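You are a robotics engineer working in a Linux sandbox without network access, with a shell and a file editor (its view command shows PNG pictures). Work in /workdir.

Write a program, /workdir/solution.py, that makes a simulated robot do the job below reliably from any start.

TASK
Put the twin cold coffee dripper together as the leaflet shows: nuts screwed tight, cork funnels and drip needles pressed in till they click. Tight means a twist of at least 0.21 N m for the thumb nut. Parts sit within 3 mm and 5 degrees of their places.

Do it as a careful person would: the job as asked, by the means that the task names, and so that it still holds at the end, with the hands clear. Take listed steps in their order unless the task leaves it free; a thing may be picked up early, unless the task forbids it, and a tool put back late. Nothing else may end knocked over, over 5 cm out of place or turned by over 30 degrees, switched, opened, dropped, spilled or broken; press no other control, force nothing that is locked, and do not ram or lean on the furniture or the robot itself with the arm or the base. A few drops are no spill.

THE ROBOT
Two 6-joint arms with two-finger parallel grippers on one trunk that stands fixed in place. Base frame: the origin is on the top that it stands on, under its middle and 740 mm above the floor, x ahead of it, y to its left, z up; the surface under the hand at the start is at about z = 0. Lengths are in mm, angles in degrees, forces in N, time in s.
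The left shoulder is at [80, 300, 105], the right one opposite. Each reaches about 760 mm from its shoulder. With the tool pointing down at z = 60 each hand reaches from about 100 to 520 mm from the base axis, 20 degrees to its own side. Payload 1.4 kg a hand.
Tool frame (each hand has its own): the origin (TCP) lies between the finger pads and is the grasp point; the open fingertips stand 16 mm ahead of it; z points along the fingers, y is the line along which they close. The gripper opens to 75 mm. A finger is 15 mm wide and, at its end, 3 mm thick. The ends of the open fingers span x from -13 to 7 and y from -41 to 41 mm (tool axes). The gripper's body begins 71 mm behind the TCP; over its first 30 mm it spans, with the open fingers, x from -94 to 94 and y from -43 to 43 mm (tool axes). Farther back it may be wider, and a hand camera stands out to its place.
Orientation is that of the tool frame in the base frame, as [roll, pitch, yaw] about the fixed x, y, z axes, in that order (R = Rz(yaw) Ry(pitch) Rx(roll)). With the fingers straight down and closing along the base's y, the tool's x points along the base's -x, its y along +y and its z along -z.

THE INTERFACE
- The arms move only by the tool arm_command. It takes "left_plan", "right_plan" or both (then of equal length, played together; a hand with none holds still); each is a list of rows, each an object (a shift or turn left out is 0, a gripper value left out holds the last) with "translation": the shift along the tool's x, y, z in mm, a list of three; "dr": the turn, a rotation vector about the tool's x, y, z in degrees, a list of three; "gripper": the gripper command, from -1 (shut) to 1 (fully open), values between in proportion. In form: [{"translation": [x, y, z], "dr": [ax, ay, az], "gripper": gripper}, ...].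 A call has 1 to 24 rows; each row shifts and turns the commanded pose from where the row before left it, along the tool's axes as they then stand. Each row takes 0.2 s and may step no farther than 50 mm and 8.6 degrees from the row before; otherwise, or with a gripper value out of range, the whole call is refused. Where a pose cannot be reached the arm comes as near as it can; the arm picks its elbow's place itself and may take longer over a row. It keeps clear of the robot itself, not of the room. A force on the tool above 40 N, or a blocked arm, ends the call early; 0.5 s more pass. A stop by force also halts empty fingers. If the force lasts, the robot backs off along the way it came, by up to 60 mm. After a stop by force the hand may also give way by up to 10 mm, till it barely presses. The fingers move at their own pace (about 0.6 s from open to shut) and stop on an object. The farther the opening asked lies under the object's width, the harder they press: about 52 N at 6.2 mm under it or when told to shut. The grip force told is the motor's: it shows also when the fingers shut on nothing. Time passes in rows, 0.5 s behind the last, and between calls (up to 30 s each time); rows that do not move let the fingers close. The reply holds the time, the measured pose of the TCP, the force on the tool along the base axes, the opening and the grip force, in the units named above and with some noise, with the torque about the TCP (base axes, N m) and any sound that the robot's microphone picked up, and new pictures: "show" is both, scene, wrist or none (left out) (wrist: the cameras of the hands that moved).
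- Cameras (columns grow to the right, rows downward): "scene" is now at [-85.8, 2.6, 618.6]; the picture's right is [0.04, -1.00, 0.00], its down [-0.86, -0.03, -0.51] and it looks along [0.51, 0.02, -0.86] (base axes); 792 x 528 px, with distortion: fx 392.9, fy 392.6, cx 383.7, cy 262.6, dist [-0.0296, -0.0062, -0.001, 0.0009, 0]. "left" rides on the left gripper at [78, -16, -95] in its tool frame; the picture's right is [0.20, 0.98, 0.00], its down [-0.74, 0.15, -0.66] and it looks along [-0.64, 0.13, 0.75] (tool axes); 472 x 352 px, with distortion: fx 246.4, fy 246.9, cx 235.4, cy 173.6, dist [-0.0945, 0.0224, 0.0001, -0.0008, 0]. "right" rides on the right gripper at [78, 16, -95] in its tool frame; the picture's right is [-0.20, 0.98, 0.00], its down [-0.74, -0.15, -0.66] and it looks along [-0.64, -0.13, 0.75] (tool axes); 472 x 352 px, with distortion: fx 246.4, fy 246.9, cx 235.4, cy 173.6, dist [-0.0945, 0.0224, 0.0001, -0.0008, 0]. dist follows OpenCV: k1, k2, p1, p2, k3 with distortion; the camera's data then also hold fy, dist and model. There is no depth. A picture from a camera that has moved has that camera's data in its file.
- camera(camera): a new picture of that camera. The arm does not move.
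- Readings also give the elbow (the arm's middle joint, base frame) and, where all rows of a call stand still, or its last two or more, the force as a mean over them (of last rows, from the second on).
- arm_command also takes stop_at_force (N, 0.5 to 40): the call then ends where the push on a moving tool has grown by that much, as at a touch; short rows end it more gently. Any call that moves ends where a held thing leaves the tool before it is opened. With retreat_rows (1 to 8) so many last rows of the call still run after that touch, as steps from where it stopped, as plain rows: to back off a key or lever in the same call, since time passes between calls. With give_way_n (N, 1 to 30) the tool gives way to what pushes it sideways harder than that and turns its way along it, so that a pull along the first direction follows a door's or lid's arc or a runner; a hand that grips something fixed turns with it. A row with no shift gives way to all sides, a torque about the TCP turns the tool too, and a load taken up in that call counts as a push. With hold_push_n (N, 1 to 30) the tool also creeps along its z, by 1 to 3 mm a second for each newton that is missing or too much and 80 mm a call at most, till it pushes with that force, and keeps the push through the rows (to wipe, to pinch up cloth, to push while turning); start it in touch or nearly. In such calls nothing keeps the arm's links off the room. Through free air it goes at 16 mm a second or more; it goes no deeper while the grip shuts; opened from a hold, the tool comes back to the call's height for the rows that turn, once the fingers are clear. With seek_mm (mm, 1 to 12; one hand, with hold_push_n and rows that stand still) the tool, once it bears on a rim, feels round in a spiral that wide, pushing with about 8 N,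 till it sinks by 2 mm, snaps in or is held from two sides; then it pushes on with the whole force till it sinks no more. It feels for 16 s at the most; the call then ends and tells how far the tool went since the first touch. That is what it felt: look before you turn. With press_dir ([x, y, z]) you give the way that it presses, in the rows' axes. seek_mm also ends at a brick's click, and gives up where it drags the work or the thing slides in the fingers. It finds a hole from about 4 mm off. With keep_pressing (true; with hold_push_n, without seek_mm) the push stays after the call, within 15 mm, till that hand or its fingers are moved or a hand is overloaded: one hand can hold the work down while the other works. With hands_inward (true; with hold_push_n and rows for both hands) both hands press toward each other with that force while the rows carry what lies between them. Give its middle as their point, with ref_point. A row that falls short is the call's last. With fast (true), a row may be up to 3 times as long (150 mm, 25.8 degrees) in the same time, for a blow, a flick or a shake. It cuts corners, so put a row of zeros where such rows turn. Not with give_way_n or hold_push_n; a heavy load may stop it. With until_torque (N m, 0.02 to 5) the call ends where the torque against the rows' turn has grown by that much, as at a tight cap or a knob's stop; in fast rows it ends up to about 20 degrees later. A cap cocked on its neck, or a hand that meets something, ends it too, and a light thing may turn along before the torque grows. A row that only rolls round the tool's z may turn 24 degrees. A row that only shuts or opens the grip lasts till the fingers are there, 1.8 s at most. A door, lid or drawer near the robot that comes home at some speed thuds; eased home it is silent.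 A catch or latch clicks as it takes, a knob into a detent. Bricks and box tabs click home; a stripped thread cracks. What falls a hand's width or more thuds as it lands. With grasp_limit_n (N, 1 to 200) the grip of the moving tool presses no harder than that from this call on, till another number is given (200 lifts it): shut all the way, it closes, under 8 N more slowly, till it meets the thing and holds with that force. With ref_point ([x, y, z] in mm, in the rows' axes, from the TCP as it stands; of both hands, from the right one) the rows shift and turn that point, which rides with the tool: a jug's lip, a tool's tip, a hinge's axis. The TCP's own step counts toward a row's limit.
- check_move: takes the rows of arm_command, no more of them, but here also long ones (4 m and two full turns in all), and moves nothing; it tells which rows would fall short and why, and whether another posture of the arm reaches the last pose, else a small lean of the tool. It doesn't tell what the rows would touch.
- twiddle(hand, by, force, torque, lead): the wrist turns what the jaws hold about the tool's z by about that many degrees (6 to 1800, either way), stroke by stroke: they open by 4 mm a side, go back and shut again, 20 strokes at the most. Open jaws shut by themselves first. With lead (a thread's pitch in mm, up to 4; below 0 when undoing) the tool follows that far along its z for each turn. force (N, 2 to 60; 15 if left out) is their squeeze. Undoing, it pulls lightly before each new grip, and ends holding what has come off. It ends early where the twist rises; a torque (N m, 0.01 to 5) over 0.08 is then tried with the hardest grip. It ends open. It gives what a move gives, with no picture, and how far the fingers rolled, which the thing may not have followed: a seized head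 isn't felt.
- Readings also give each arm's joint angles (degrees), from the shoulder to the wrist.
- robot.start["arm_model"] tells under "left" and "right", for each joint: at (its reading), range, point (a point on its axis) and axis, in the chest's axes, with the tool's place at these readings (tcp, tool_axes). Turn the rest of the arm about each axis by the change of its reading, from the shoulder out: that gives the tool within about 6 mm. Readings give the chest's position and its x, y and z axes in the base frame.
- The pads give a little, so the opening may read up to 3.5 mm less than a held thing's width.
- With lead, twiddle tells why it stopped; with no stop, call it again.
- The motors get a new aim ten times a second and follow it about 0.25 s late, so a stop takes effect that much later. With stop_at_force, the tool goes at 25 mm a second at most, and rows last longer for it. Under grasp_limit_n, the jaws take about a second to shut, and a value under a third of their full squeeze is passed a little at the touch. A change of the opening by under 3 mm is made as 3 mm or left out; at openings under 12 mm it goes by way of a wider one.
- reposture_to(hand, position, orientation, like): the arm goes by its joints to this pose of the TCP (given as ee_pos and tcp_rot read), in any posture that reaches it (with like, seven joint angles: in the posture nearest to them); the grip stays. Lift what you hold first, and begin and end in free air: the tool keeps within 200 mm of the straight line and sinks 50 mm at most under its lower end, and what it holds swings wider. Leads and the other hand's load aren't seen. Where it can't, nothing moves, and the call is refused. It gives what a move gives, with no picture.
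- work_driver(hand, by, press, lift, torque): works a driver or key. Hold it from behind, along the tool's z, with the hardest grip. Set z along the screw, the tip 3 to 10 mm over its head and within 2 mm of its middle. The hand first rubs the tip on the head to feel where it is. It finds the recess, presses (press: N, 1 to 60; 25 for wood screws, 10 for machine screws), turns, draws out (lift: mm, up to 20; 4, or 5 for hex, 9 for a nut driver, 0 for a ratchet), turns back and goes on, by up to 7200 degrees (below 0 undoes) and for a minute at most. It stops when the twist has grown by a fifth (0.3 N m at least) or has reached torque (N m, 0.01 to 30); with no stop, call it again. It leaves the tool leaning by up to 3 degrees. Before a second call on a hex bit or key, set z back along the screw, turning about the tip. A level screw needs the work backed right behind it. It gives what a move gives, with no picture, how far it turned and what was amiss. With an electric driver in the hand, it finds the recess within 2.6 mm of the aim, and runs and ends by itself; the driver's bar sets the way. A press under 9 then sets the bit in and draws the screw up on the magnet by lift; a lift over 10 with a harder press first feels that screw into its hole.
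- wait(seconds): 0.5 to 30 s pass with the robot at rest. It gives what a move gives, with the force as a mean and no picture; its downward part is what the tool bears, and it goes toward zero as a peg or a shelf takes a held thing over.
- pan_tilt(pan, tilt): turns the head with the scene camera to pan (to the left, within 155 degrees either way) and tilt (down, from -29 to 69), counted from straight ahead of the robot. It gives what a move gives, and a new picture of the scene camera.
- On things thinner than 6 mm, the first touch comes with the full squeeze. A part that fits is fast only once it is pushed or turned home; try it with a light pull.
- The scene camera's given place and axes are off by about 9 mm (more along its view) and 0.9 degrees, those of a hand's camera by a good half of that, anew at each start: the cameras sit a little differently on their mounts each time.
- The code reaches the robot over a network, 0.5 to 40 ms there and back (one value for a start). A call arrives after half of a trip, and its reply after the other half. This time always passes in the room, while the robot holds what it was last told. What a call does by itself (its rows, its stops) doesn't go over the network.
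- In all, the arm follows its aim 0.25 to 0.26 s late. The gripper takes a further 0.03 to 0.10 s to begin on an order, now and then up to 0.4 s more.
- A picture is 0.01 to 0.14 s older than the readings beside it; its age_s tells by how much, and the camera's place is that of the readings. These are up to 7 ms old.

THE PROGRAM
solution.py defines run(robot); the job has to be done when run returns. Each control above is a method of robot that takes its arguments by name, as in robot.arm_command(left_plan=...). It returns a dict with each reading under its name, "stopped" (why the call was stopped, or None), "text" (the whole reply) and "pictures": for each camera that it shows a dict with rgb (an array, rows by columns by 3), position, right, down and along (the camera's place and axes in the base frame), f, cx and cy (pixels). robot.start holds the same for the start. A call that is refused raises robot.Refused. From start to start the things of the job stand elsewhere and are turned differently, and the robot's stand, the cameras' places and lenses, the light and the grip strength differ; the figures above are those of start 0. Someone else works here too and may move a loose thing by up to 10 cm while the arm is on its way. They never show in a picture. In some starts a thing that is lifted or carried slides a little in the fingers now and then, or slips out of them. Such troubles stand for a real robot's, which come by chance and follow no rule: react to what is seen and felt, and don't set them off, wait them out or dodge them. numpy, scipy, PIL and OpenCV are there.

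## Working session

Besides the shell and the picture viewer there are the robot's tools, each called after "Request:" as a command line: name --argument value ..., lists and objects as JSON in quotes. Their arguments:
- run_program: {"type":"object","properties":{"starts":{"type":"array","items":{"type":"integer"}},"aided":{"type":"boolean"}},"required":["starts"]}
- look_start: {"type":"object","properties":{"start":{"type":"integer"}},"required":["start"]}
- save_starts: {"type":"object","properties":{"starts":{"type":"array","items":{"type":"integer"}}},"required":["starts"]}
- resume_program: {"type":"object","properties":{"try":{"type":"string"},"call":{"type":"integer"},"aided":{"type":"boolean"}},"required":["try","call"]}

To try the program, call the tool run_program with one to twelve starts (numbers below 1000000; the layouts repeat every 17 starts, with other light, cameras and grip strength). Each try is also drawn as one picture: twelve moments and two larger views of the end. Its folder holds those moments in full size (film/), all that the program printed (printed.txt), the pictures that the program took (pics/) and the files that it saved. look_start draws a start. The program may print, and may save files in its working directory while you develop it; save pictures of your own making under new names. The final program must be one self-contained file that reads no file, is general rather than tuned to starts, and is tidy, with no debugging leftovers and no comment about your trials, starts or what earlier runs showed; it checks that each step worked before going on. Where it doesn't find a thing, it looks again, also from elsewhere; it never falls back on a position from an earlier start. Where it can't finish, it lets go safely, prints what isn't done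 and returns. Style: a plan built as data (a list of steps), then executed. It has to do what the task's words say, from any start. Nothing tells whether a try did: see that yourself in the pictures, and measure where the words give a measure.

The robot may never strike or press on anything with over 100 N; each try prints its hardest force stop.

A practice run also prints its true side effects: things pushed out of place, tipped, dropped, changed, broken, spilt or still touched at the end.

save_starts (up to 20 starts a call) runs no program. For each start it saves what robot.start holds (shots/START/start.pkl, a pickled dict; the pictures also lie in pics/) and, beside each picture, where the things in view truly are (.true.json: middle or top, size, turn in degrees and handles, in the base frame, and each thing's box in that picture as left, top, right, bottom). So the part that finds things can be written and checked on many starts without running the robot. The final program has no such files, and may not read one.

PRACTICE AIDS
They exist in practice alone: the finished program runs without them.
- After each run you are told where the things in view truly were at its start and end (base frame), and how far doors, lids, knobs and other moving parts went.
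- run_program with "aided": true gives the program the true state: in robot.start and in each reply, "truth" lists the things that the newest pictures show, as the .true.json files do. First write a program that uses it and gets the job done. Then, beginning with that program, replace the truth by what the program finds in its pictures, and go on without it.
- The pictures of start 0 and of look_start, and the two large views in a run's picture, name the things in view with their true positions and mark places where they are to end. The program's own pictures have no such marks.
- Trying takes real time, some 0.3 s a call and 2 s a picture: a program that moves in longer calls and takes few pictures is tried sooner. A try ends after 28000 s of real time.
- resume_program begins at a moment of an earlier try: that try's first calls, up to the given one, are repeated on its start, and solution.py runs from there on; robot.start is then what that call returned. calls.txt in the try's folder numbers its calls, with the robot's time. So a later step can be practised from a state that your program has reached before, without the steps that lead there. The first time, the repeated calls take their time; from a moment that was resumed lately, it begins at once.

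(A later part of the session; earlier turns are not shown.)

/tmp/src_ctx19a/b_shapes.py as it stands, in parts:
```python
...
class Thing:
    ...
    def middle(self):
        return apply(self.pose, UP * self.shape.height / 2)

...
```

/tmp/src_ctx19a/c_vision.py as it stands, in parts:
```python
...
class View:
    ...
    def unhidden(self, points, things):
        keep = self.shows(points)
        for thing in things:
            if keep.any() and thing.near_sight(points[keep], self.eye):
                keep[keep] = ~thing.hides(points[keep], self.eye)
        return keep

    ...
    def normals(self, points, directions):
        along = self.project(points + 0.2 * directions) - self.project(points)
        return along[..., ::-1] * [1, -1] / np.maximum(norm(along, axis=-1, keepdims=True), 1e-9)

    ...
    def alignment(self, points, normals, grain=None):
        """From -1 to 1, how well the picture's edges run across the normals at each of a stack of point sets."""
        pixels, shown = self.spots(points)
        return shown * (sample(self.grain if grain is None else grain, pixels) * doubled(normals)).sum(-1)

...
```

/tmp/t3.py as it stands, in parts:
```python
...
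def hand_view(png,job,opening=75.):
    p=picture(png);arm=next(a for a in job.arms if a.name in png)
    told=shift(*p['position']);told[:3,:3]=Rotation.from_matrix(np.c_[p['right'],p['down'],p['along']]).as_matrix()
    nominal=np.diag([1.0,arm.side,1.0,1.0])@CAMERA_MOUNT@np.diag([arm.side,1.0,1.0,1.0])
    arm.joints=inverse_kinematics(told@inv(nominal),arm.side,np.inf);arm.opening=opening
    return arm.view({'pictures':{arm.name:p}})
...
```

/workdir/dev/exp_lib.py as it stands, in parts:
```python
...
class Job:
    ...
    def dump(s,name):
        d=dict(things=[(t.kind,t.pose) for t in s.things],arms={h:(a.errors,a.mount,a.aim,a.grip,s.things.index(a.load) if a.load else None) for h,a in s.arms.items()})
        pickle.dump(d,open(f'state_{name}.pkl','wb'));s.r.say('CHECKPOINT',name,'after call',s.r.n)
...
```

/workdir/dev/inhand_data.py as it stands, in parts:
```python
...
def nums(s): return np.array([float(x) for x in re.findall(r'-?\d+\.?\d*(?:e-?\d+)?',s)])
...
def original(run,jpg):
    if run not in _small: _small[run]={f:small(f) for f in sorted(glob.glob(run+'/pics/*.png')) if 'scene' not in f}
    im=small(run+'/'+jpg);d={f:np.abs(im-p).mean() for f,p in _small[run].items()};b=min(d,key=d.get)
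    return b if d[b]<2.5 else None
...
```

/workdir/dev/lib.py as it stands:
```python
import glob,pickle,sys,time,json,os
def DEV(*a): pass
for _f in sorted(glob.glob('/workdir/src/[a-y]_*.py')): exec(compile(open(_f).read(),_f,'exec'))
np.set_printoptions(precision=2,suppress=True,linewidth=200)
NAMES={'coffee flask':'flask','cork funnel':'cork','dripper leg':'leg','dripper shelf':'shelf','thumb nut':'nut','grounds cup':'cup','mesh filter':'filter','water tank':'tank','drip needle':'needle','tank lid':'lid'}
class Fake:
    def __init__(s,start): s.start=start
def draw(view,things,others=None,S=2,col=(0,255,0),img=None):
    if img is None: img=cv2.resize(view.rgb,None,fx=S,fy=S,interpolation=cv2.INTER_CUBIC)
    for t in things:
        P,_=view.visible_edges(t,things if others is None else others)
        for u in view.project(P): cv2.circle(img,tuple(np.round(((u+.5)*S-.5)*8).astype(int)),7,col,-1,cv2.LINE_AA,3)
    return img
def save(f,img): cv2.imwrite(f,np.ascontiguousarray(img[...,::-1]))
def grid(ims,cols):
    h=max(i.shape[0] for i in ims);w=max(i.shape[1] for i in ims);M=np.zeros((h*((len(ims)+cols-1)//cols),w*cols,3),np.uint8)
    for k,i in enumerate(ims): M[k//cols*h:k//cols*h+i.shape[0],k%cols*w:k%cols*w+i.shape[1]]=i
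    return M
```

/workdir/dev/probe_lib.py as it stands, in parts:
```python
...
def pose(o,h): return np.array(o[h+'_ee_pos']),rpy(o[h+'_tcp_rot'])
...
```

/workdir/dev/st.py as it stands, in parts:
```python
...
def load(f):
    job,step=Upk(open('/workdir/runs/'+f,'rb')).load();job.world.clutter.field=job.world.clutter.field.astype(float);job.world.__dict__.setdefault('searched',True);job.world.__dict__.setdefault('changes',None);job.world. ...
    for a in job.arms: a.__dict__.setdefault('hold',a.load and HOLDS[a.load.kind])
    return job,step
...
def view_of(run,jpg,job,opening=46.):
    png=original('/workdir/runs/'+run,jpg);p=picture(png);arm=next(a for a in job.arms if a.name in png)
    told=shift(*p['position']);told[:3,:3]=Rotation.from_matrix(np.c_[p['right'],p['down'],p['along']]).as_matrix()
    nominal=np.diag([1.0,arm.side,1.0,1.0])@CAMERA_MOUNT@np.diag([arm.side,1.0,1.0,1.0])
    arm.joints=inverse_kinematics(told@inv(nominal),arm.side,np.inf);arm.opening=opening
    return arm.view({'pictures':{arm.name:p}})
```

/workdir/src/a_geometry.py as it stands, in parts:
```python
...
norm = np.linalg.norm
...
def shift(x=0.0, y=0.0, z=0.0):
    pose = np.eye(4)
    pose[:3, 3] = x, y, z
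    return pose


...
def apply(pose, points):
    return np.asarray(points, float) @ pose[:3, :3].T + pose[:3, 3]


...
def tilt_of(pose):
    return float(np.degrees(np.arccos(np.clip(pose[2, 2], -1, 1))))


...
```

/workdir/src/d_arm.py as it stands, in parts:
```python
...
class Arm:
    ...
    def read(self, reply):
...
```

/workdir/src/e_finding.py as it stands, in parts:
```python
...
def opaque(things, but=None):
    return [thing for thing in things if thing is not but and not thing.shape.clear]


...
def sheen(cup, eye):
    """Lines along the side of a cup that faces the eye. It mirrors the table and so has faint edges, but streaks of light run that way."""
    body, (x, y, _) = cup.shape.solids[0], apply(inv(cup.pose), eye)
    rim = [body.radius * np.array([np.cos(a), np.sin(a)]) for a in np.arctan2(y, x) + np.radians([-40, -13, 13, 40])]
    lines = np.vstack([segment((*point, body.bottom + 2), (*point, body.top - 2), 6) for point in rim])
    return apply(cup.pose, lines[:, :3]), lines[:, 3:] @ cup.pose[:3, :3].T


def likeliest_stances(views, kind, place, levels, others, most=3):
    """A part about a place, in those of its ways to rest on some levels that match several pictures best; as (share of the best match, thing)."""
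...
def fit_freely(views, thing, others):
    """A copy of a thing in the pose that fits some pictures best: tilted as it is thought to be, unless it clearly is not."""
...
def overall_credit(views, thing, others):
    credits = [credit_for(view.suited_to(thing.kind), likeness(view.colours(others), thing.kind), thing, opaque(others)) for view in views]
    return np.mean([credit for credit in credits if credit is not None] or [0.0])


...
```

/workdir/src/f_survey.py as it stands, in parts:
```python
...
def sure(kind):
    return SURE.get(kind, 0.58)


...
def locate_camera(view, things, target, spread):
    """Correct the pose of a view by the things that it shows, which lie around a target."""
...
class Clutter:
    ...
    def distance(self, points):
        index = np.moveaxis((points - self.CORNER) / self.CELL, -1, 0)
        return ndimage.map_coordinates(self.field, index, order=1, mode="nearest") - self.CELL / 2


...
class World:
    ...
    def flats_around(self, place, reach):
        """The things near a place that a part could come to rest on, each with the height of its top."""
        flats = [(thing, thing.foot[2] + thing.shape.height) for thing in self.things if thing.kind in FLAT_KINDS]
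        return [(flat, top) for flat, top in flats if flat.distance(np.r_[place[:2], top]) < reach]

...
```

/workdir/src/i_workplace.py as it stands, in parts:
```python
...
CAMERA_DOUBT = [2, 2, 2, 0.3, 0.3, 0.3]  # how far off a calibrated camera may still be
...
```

View /tmp/m.png

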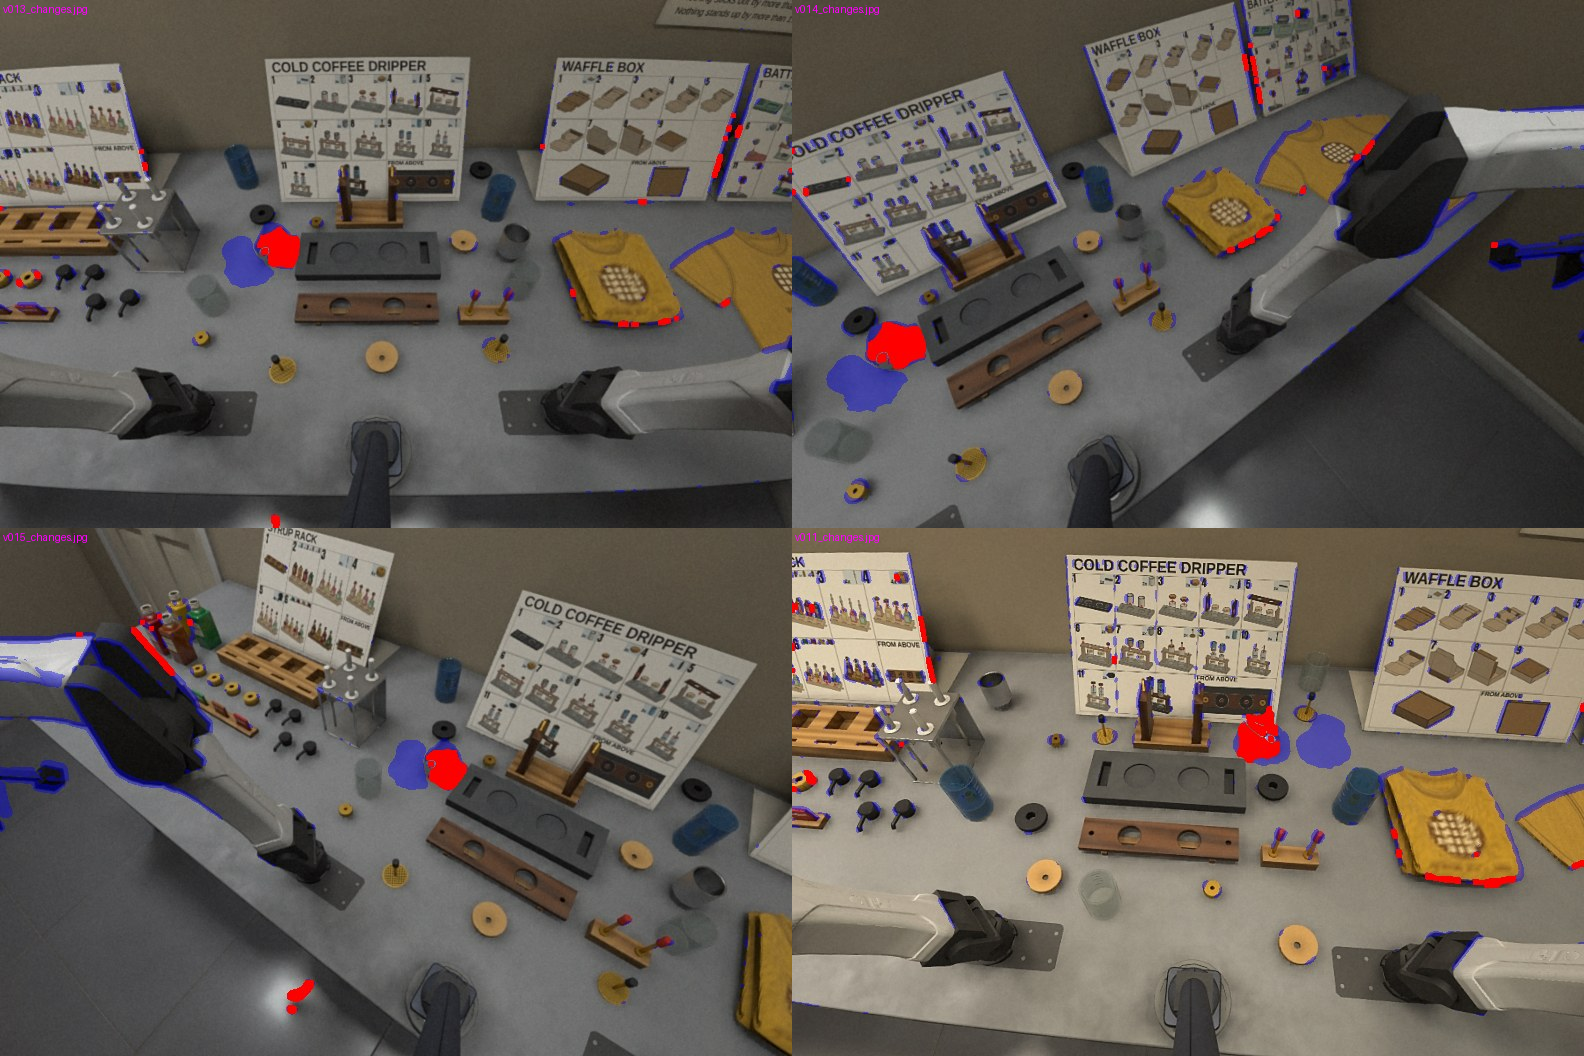

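```bash
cd /workdir; export OMP_NUM_THREADS=1 OPENBLAS_NUM_THREADS=1; grep -n "def original" -A8 dev/inhand_data.py | cut -c1-220; cat > /tmp/t9.py <<'EOF'
import sys;sys.argv.append('x')
exec(open('/tmp/t3.py').read())
def cases(prefix):
    for d in sorted(glob.glob(f'/workdir/runs/{prefix}_*')):
        run=d.split('/')[-1];L=[l for l in open(d+'/log.txt') if not l.startswith('  #')];state=None;ex=[];truth=None;pics=[]
        for l in L+['END']:
            if pics and not 'identify.jpg' in l:
                yield run,state,ex,truth,pics;ex=[];pics=[];truth=None
            if l.startswith('STEP'): state=run+'/'+[x for x in l.split() if x.endswith('.pkl')][0];ex=[]
            elif l.startswith('examined'): ex.append((l.split()[1],nums(l)))
            elif l.startswith('   truth') and ex: truth=nums(l)
            elif 'identify.jpg' in l: pics.append(l.split()[-1])
if __name__=='__main__':
  out=[]
  for run,state,ex,truth,pics in cases('068'):
    job,step=load(state);w=job.world;kind=ex[0][0];n=ex[0][1]
    V=[view_of(run,p,job,75.) for p in pics]
    for v in V: locate_camera(v,w.things,n[:3]+[0,0,25],CAMERA_DOUBT)
    out.append((run,state,kind,n[:4],truth,[original('/workdir/runs/'+run,p) for p in pics],[v.pose for v in V]))
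    print(run,state,kind,n[:4],None if truth is None else (truth[:3],truth[5]),[round(e[1][-1]/sure(kind),2) for e in ex])
  pickle.dump(out,open('/tmp/ident.pkl','wb'))
EOF
python3 /tmp/t9.py
```

```text
10:def original(run,jpg):
11-    if run not in _small: _small[run]={f:small(f) for f in sorted(glob.glob(run+'/pics/*.png')) if 'scene' not in f}
12-    im=small(run+'/'+jpg);d={f:np.abs(im-p).mean() for f,p in _small[run].items()};b=min(d,key=d.get)
13-    return b if d[b]<2.5 else None
14-if __name__=='__main__':
15-  out=[]
16-  for run in sorted(sum([glob.glob(f'/workdir/runs/{p}_*') for p in sys.argv[1:]],[])):
17-    L=open(run+'/log.txt').read().splitlines();st=sorted(glob.glob(run+'/state_*.pkl'))
18-    if not st: continue
068_start17 068_start17/state_31.pkl cup [ 374.02 -204.42   31.79   56.  ] (array([ 369., -205.,   31.]), np.float64(56.0)) [np.float64(0.98), np.float64(0.98), np.float64(0.3), np.float64(0.98)]
068_start17 068_start17/state_66.pkl nut [340.07  43.33  32.     0.  ] (array([333.,  41.,  32.]), np.float64(0.0)) [np.float64(1.21), np.float64(1.21), np.float64(1.21), np.float64(0.0)]
068_start17 068_start17/state_99.pkl cup [ 367.34 -233.26   34.      0.  ] (array([ 360., -242.,   27.]), np.float64(90.0)) [np.float64(0.15), np.float64(0.8), np.float64(0.78), np.float64(0.54)]
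068_start18 068_start18/state_31.pkl cup [291.97 -50.4   31.79  56.  ] (array([284., -53.,  31.]), np.float64(56.0)) [np.float64(0.91), np.float64(0.91), np.float64(0.22), np.float64(0.24)]
068_start18 068_start18/state_85.pkl cup [359.27 268.68  31.79  56.  ] (array([355., 265.,  31.]), np.float64(56.0)) [np.float64(0.8), np.float64(0.8), np.float64(0.28), np.float64(0.39)]
068_start19 068_start19/state_35.pkl cup [ 675.1  -155.74   27.     90.  ] (array([ 487., -108.,   27.]), np.float64(90.0)) [np.float64(0.59), np.float64(0.3), np.float64(0.43), np.float64(0.28)]
068_start19 068_start19/state_35.pkl cup [ 497.57 -105.49   34.      0.  ] (array([ 487., -108.,   27.]), np.float64(90.0)) [np.float64(0.15), np.float64(0.76), np.float64(0.33), np.float64(0.76)]
068_start19 068_start19/state_49.pkl cup [ 393.58 -127.38   34.      0.  ] (array([ 487., -108.,   27.]), np.float64(90.0)) [np.float64(0.39), np.float64(0.78), np.float64(0.0), np.float64(0.0)]
068_start19 068_start19/state_108.pkl flask [158.81 200.71  27.    90.  ] (array([151., 200.,  27.]), np.float64(90.0)) [np.float64(1.77), np.float64(1.71), np.float64(1.71), np.float64(1.52)]
068_start19 068_start19/state_132.pkl lid [556.93 -91.5    8.     0.  ] (array([ 151., -101.,    8.]), np.float64(0.0)) [np.float64(0.09), np.float64(0.41), np.float64(0.48), np.float64(0.41)]
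068_start19 068_start19/state_132.pkl lid [ 129.58 -106.19    8.      0.  ] (array([ 151., -101.,    8.]), np.float64(0.0)) [np.float64(1.48), np.float64(1.47), np.float64(0.79), np.float64(0.24)]
068_start19 068_start19/state_132.pkl cup [ 304.97 -330.54   34.      0.  ] (array([ 510., -106.,   29.]), np.float64(80.0)) [np.float64(0.13), np.float64(0.37), np.float64(0.24), np.float64(0.15)]
068_start19 068_start19/state_132.pkl cup [182.5  293.03  34.     0.  ] (array([560., 452.,  34.]), np.float64(0.0)) [np.float64(1.11), np.float64(0.57), np.float64(0.59), np.float64(0.74)]
068_start20 068_start20/state_57.pkl flask [482.92 536.97  27.    90.  ] (array([491., 540.,  27.]), np.float64(90.0)) [np.float64(1.23), np.float64(1.23), np.float64(1.23), np.float64(1.16)]
068_start20 068_start20/state_92.pkl cup [381.54 228.38  61.     0.  ] (array([373., 229.,  50.]), np.float64(56.0)) [np.float64(0.15), np.float64(0.85), np.float64(0.09), np.float64(0.26)]
068_start21 068_start21/state_30.pkl cup [ 324.87 -278.42   34.    180.  ] (array([ 319., -277.,   34.]), np.float64(0.0)) [np.float64(0.59), np.float64(1.39), np.float64(0.61), np.float64(0.74)]
068_start21 068_start21/state_73.pkl cup [ 351.21 -251.97   31.79   56.  ] (array([ 347., -253.,   31.]), np.float64(56.0)) [np.float64(0.93), np.float64(0.91), np.float64(0.35), np.float64(0.93)]
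068_start21 068_start21/state_106.pkl filter [502.77  29.19  14.23 107.  ] (array([498.,  28.,  14.]), np.float64(107.0)) [np.float64(0.91), np.float64(0.91), np.float64(0.9), np.float64(0.91)]
068_start21 068_start21/state_117.pkl filter [502.6   28.65  14.23 107.  ] (array([498.,  28.,  14.]), np.float64(107.0)) [np.float64(0.84), np.float64(0.84), np.float64(0.84), np.float64(0.86)]
068_start21 068_start21/state_128.pkl filter [501.92  28.95  14.23 107.  ] (array([498.,  28.,  14.]), np.float64(107.0)) [np.float64(0.88), np.float64(0.88), np.float64(0.64), np.float64(0.88)]
068_start21 068_start21/state_139.pkl filter [502.    28.93  14.23 107.  ] (array([498.,  28.,  14.]), np.float64(107.0)) [np.float64(0.84), np.float64(0.84), np.float64(0.84), np.float64(0.84)]
068_start21 068_start21/state_150.pkl filter [502.2   28.69  14.23 107.  ] (array([498.,  28.,  14.]), np.float64(107.0)) [np.float64(0.9), np.float64(0.9), np.float64(0.9), np.float64(0.9)]
068_start21 068_start21/state_161.pkl filter [502.56  28.75  14.23 107.  ] (array([498.,  28.,  14.]), np.float64(107.0)) [np.float64(0.86), np.float64(0.86), np.float64(0.86), np.float64(0.86)]
068_start21 068_start21/state_172.pkl filter [501.85  29.26  14.23 107.  ] (array([498.,  28.,  14.]), np.float64(107.0)) [np.float64(0.84), np.float64(0.84), np.float64(0.84), np.float64(0.86)]
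068_start21 068_start21/state_183.pkl filter [502.52  28.55  14.23 107.  ] (array([498.,  28.,  14.]), np.float64(107.0)) [np.float64(0.86), np.float64(0.86), np.float64(0.84), np.float64(0.86)]
068_start22 068_start22/state_31.pkl cup [436.65   9.27  34.     0.  ] (array([426., -15.,  27.]), np.float64(90.0)) [np.float64(0.43), np.float64(0.72), np.float64(0.37), np.float64(0.91)]
068_start22 068_start22/state_84.pkl nut [282.37 476.99  12.55  90.  ] (array([489., 483.,   8.]), np.float64(0.0)) [np.float64(1.43), np.float64(0.41), np.float64(1.45), np.float64(1.47)]
068_start22 068_start22/state_123.pkl cup [215.27 466.16  34.     0.  ] (array([217., 457.,  31.]), np.float64(56.0)) [np.float64(0.39), np.float64(1.0), np.float64(0.57), np.float64(0.43)]
068_start23 068_start23/state_33.pkl cup [ 396.89 -447.09   34.      0.  ] (array([ 400., -458.,   31.]), np.float64(56.0)) [np.float64(0.28), np.float64(1.0), np.float64(1.0), np.float64(1.02)]
068_start23 068_start23/state_44.pkl cup [ 399.93 -457.92   31.79   56.  ] (array([ 400., -458.,   31.]), np.float64(56.0)) [np.float64(0.91), np.float64(0.91), np.float64(0.41), np.float64(0.26)]
068_start23 068_start23/state_78.pkl flask [  89.86 -460.71   36.    180.  ] (array([  88., -440.,   27.]), np.float64(90.0)) [np.float64(0.65), np.float64(1.03), np.float64(1.03), np.float64(1.32)]
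068_start23 068_start23/state_126.pkl cup [ 333.67 -161.5    61.      0.  ] (array([ 316., -158.,   51.]), np.float64(92.0)) [np.float64(0.28), np.float64(0.74), np.float64(0.76), np.float64(0.48)]
068_start23 068_start23/state_163.pkl tank [321.84  16.13  27.7   90.  ] (array([320.,  12.,  28.]), np.float64(90.0)) [np.float64(0.67), np.float64(1.0), np.float64(0.67), np.float64(0.36)]
068_start24 068_start24/state_32.pkl cup [164.71 -96.67  34.     0.  ] (array([163., -94.,  27.]), np.float64(90.0)) [np.float64(0.41), np.float64(0.7), np.float64(0.7), np.float64(0.43)]
068_start24 068_start24/state_32.pkl cup [ 300.41 -231.7    34.      0.  ] (array([163., -94.,  27.]), np.float64(90.0)) [np.float64(0.24), np.float64(0.2), np.float64(0.17), np.float64(0.13)]
068_start24 068_start24/state_32.pkl cup [ 359.86 -231.35   34.      0.  ] (array([163., -94.,  27.]), np.float64(90.0)) [np.float64(0.22), np.float64(0.09), np.float64(0.04), np.float64(0.17)]
068_start24 068_start24/state_32.pkl cup [ 236.39 -229.83   34.      0.  ] (array([163., -94.,  27.]), np.float64(90.0)) [np.float64(0.33), np.float64(0.24), np.float64(0.2), np.float64(0.39)]
068_start24 068_start24/state_32.pkl cup [ 242.02 -523.78   34.      0.  ] (array([163., -94.,  27.]), np.float64(90.0)) [np.float64(0.35), np.float64(0.17), np.float64(0.17), np.float64(0.2)]
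068_start24 068_start24/state_32.pkl cup [589.35 186.5   34.     0.  ] (array([402., 452.,  34.]), np.float64(0.0)) [np.float64(0.28), np.float64(0.52), np.float64(0.67), np.float64(0.83)]
068_start24 068_start24/state_32.pkl cup [ 414.35 -250.61   34.      0.  ] (array([163., -94.,  27.]), np.float64(90.0)) [np.float64(0.3), np.float64(0.07), np.float64(0.11), np.float64(0.09)]
068_start24 068_start24/state_32.pkl cup [588.27 -26.66  34.     0.  ] (array([163., -94.,  27.]), np.float64(90.0)) [np.float64(0.2), np.float64(0.33), np.float64(0.33), np.float64(0.35)]
068_start24 068_start24/state_32.pkl cup [ 591.71 -523.08   34.      0.  ] (array([163., -94.,  27.]), np.float64(90.0)) [np.float64(0.59), np.float64(0.48), np.float64(0.7), np.float64(0.22)]
068_start24 068_start24/state_32.pkl cup [119.7  -83.63  27.    90.  ] (array([163., -94.,  27.]), np.float64(90.0)) [np.float64(0.54), np.float64(0.43), np.float64(0.8), np.float64(0.48)]
068_start24 068_start24/state_32.pkl cup [277.84 613.42  34.     0.  ] (array([402., 452.,  34.]), np.float64(0.0)) [np.float64(0.26), np.float64(0.2), np.float64(0.17), np.float64(0.24)]
068_start24 068_start24/state_32.pkl cup [ 595.09 -291.06   34.      0.  ] (array([163., -94.,  27.]), np.float64(90.0)) [np.float64(0.37), np.float64(0.2), np.float64(0.22), np.float64(0.39)]
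068_start24 068_start24/state_32.pkl cup [631.16 407.75  34.     0.  ] (array([402., 452.,  34.]), np.float64(0.0)) [np.float64(0.26), np.float64(0.35), np.float64(0.15), np.float64(0.33)]
068_start24 068_start24/state_114.pkl cup [164.38 -92.7   34.     0.  ] (array([163., -94.,  27.]), np.float64(90.0)) [np.float64(0.43), np.float64(0.74), np.float64(0.72), np.float64(0.41)]
068_start24 068_start24/state_162.pkl cup [381.53 463.21  34.     0.  ] (array([382., 469.,  31.]), np.float64(56.0)) [np.float64(0.48), np.float64(1.09), np.float64(0.8), np.float64(0.33)]
068_start95 068_start95/state_34.pkl cup [391.92 235.32  27.    90.  ] (array([388., 224.,  27.]), np.float64(90.0)) [np.float64(0.54), np.float64(0.54), np.float64(0.59), np.float64(0.2)]
068_start95 068_start95/state_34.pkl cup [482.04 148.52  31.79  56.  ] (array([388., 224.,  27.]), np.float64(90.0)) [np.float64(0.3), np.float64(0.59), np.float64(0.22), np.float64(0.2)]
068_start95 068_start95/state_34.pkl cup [ 212.27 -450.42   34.      0.  ] (array([ 382., -276.,   34.]), np.float64(0.0)) [np.float64(0.2), np.float64(0.22), np.float64(0.41), np.float64(0.15)]
068_start95 068_start95/state_34.pkl cup [379.02 152.76  55.79  56.  ] (array([388., 224.,  27.]), np.float64(90.0)) [np.float64(0.2), np.float64(0.17), np.float64(0.22), np.float64(0.33)]
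068_start95 068_start95/state_34.pkl cup [ 280.3  -368.06   34.      0.  ] (array([ 382., -276.,   34.]), np.float64(0.0)) [np.float64(0.24), np.float64(0.3), np.float64(0.15), np.float64(0.46)]
068_start95 068_start95/state_34.pkl cup [582.04  83.63  31.79  56.  ] (array([388., 224.,  27.]), np.float64(90.0)) [np.float64(0.28), np.float64(0.35), np.float64(0.24), np.float64(0.0)]
068_start95 068_start95/state_34.pkl cup [ 218.07 -528.75   34.      0.  ] (array([ 382., -276.,   34.]), np.float64(0.0)) [np.float64(0.24), np.float64(0.13), np.float64(0.26), np.float64(0.15)]
068_start95 068_start95/state_34.pkl cup [350.54 173.81  51.    90.  ] (array([388., 224.,  27.]), np.float64(90.0)) [np.float64(0.26), np.float64(0.33), np.float64(0.17), np.float64(0.43)]
068_start95 068_start95/state_34.pkl cup [ 253.59 -663.94   34.      0.  ] (array([ 382., -276.,   34.]), np.float64(0.0)) [np.float64(0.15), np.float64(0.17), np.float64(0.24), np.float64(0.17)]
068_start95 068_start95/state_86.pkl nut [420.   161.65  32.     0.  ] (array([186., 318.,   8.]), np.float64(0.0)) [np.float64(1.5), np.float64(1.48), np.float64(1.48), np.float64(0.55)]
068_start95 068_start95/state_97.pkl cup [490.9  260.37  34.     0.  ] (array([388., 224.,  27.]), np.float64(90.0)) [np.float64(1.07), np.float64(0.63), np.float64(0.0), np.float64(0.61)]
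068_start98 068_start98/state_31.pkl cup [363.75 388.25  61.     0.  ] (array([363., 382.,  52.]), np.float64(65.0)) [np.float64(0.28), np.float64(1.22), np.float64(1.22), np.float64(1.24)]
068_start98 068_start98/state_41.pkl cup [362.35 391.45  61.     0.  ] (array([363., 382.,  52.]), np.float64(65.0)) [np.float64(0.37), np.float64(1.11), np.float64(0.35), np.float64(0.28)]
068_start98 068_start98/state_87.pkl cup [353.61 621.12  34.     0.  ] (array([362., 618.,  27.]), np.float64(90.0)) [np.float64(0.33), np.float64(0.63), np.float64(0.5), np.float64(0.7)]
068_start98 068_start98/state_87.pkl cup [243.49 790.71  34.     0.  ] (array([362., 618.,  27.]), np.float64(90.0)) [np.float64(0.17), np.float64(0.24), np.float64(0.41), np.float64(0.37)]
068_start98 068_start98/state_87.pkl cup [315.66 813.1   34.     0.  ] (array([362., 618.,  27.]), np.float64(90.0)) [np.float64(0.61), np.float64(0.5), np.float64(0.3), np.float64(0.57)]
068_start98 068_start98/state_87.pkl cup [350.8  752.03  27.    90.  ] (array([362., 618.,  27.]), np.float64(90.0)) [np.float64(0.76), np.float64(0.48), np.float64(0.52), np.float64(0.37)]
068_start98 068_start98/state_107.pkl cup [350.91 624.27  27.    90.  ] (array([362., 618.,  27.]), np.float64(90.0)) [np.float64(0.89), np.float64(0.89), np.float64(0.37), np.float64(0.98)]
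068_start98 068_start98/state_116.pkl cup [349.69 625.55  27.    90.  ] (array([362., 618.,  27.]), np.float64(90.0)) [np.float64(0.63), np.float64(0.61), np.float64(0.28), np.float64(0.3)]
068_start98 068_start98/state_125.pkl cup [349.33 623.76  27.    90.  ] (array([362., 618.,  27.]), np.float64(90.0)) [np.float64(0.8), np.float64(0.87), np.float64(0.91), np.float64(0.43)]
068_start98 068_start98/state_135.pkl cup [350.06 625.87  27.    90.  ] (array([362., 618.,  27.]), np.float64(90.0)) [np.float64(0.63), np.float64(0.65), np.float64(0.28), np.float64(0.65)]
068_start98 068_start98/state_144.pkl cup [349.39 623.77  27.    90.  ] (array([362., 618.,  27.]), np.float64(90.0)) [np.float64(0.89), np.float64(0.89), np.float64(1.0), np.float64(0.41)]
068_start98 068_start98/state_154.pkl cup [350.11 625.23  27.    90.  ] (array([362., 618.,  27.]), np.float64(90.0)) [np.float64(0.63), np.float64(0.63), np.float64(0.22), np.float64(0.63)]
068_start98 068_start98/state_163.pkl cup [349.51 623.76  27.    90.  ] (array([362., 618.,  27.]), np.float64(90.0)) [np.float64(0.89), np.float64(0.91), np.float64(0.98), np.float64(0.41)]
```

```bash
cd /workdir; export OMP_NUM_THREADS=1 OPENBLAS_NUM_THREADS=1; cat > /tmp/t10.py <<'EOF'
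import sys;sys.argv.append('x')
exec(open('/tmp/t3.py').read())
D=pickle.load(open('/tmp/ident.pkl','rb'));part=int(sys.argv[1]);R=[]
for i,(run,state,kind,n,truth,pics,poses) in enumerate(D):
    if kind!='cup' or i%2!=part: continue
    job,step=load(state);w=job.world;V=[hand_view(p,job) for p in pics]
    for v,p in zip(V,poses): v.pose=p
    sus=Thing('cup',shift(n[0],n[1],n[2]-34));levels={0}|{round(top) for _,top in w.flats_around(sus.middle,30) if top<sus.middle[2]+30}
    rows=[]
    for trust,t in likeliest_stances(V,'cup',sus.middle,levels,w.things):
        seen=fit_freely(V,t,w.things);cr=overall_credit(V,seen,w.things)/sure('cup')
        sh=[]
        for v in V:
            P,Dr=sheen(seen,v.eye);k=v.unhidden(P,opaque(w.things));sh.append(v.alignment(P[k],v.normals(P[k],Dr[k])).mean() if k.sum()>5 else 0)
        surf=apply(seen.pose,seen.shape.surface);low=surf[:,2].min();pen=min(o.distance(surf).min() for o in w.things)
        rows.append((trust,cr,sh,seen.pose,t.pose))
        print(i,run[-2:],'T' if norm(seen.middle[:2]-truth[:2])<16 and abs(tilt_of(seen.pose)-truth[5])<12 else '-',round(trust,2),round(cr,2),np.round(sh,2),seen.middle.round(),round(tilt_of(seen.pose)),'low',round(low),'pen',round(pen),'| moved',round(norm(seen.middle-t.middle)),'flip' if (seen.pose[:3,2]@t.pose[:3,2])<0 else '',flush=True)
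    R.append((i,rows))
pickle.dump(R,open(f'/tmp/ident{part}.pkl','wb'))
EOF
python3 /tmp/t10.py 0 > /tmp/o0.txt & python3 /tmp/t10.py 1 > /tmp/o1.txt; wait; cat /tmp/o0.txt /tmp/o1.txt | sort -s -n -k1,1 > /tmp/o.txt; grep " T " /tmp/o.txt | awk '!s[$1]++'; echo; grep " - " /tmp/o.txt | awk '$5>0.5'
```

```text
0 17 T 1.0 0.97 [0.3  0.73] [ 374. -204.   33.] 56 low 1 pen 1 | moved 2 
2 17 T 1.0 0.8 [0.47 0.62] [ 365. -240.   29.] 90 low 2 pen 30 | moved 3 
3 18 T 1.0 0.89 [0.03 0.21] [289. -51.  31.] 56 low -1 pen -2 | moved 1 
4 18 T 1.0 0.81 [0.11 0.1 ] [360. 268.  32.] 56 low 0 pen 14 | moved 2 
6 19 T 1.0 0.77 [0.63 0.55] [ 495. -111.   27.] 90 low 0 pen 40 | moved 1 
14 20 T 1.0 0.85 [0.12 0.29] [368. 223.  51.] 56 low 19 pen -5 | moved 5 
15 21 T 1.0 1.38 [0.65 0.05] [ 323. -275.   36.] 0 low 2 pen 18 | moved 2 
16 21 T 1.0 0.93 [0.17 0.63] [ 351. -251.   32.] 56 low 1 pen 3 | moved 2 
25 22 T 1.0 0.73 [0.39 0.32] [433.  -7.  28.] 90 low 1 pen 8 | moved 4 
27 22 T 1.0 0.98 [0.15 0.18] [218. 467.  32.] 56 low 1 pen 23 | moved 1 
28 23 T 1.0 1.0 [0.08 0.07] [ 401. -456.   32.] 56 low 0 pen 20 | moved 1 
29 23 T 1.0 0.87 [0.11 0.15] [ 397. -457.   28.] 56 low -4 pen 17 | moved 4 
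31 23 T 1.0 0.75 [0.58 0.69] [ 317. -156.   51.] 90 low 24 pen 0 | moved 1 
33 24 T 1.0 0.69 [0.61 0.62] [161. -96.  28.] 90 low 1 pen 26 | moved 19 flip
42 24 T 0.86 0.79 [0.58 0.66] [162. -96.  28.] 90 low 1 pen 26 | moved 6 
46 24 T 1.0 0.0 [0.39 0.  ] [163. -97.  27.] 87 low -1 pen -6 | moved 16 flip
47 24 T 1.0 1.09 [0.39 0.29] [386. 467.  31.] 56 low -1 pen 31 | moved 2 
48 95 T 1.0 0.61 [0.56 0.42] [392. 235.  28.] 87 low 1 pen 31 | moved 1 
55 95 T 0.95 0.19 [0.4  0.31] [374. 229.  19.] 84 low -9 pen 23 | moved 40 
59 98 T 1.0 1.23 [0.19 0.53] [356. 389.  52.] 66 low 21 pen -3 | moved 4 
60 98 T 1.0 1.12 [0.44 0.31] [355. 389.  52.] 65 low 22 pen -2 | moved 4 
61 98 T 1.0 0.65 [0.58 0.59] [350. 618.  29.] 90 low 2 pen 58 | moved 2 
65 98 T 1.0 0.88 [0.17 0.5 ] [349. 624.  28.] 90 low 1 pen 65 | moved 3 
66 98 T 1.0 0.59 [0.55 0.54] [349. 619.  28.] 92 low 0 pen 59 | moved 4 
67 98 T 1.0 0.86 [0.14 0.36] [350. 624.  28.] 90 low 1 pen 66 | moved 3 
68 98 T 1.0 0.65 [0.51 0.51] [349. 619.  28.] 90 low 1 pen 60 | moved 4 
69 98 T 1.0 0.82 [0.18 0.47] [349. 623.  28.] 90 low 1 pen 65 | moved 3 
70 98 T 1.0 0.62 [0.59 0.54] [349. 619.  27.] 92 low 0 pen 60 | moved 3 
71 98 T 1.0 0.89 [0.14 0.45] [350. 624.  28.] 90 low 1 pen 66 | moved 4 

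2 17 - 0.86 0.53 [0.31 0.33] [ 338. -237.   36.] 56 low 4 pen 25 | moved 7 
5 19 - 0.99 0.6 [-0.16 -0.01] [ 689. -149.   17.] 92 low -10 pen 18 | moved 12 
7 19 - 1.0 0.74 [ 0.73 -0.06] [ 383. -129.   13.] 6 low -23 pen -2 | moved 23 
12 19 - 1.0 0.55 [0.03 0.01] [184. 266.  36.] 163 low -3 pen -2 | moved 12 
12 19 - 0.72 0.78 [0.07 0.06] [188. 268.  28.] 13 low -9 pen -3 | moved 12 
12 19 - 0.71 0.76 [-0.15 -0.15] [185. 263.  29.] 0 low -5 pen -3 | moved 11 
15 21 - 0.99 0.62 [ 0.17 -0.12] [ 334. -275.   35.] 178 low 0 pen 25 | moved 3 
38 24 - 1.0 0.57 [ 0.04 -0.02] [562. 166.  72.] 68 low 41 pen 19 | moved 42 
38 24 - 1.0 0.82 [-0.07 -0.03] [567. 151.  40.] 66 low 9 pen 10 | moved 12 
41 24 - 1.0 0.52 [0.3  0.32] [ 608. -529.   30.] 56 low -1 pen 307 | moved 2 
41 24 - 0.74 0.72 [0.24 0.21] [ 615. -510.   23.] 84 low -5 pen 295 | moved 16 
41 24 - 0.7 0.69 [0.08 0.1 ] [ 616. -507.   23.] 83 low -5 pen 291 | moved 17 flip
45 24 - 0.87 0.59 [0.16 0.21] [672. 417.  17.] 84 low -11 pen 17 | moved 32 flip
49 95 - 0.94 0.58 [-0.04 -0.11] [514. 121.  -2.] 92 low -30 pen -8 | moved 30 
58 95 - 1.0 0.59 [ 0.05 -0.39] [494. 280.  20.] 16 low -17 pen -4 | moved 15 
58 95 - 0.81 0.53 [0.05 0.37] [493. 275.  27.] 26 low -11 pen -3 | moved 10 
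64 98 - 0.92 0.52 [0.07 0.12] [365. 722.  38.] 79 low 9 pen 115 | moved 12 flip
```

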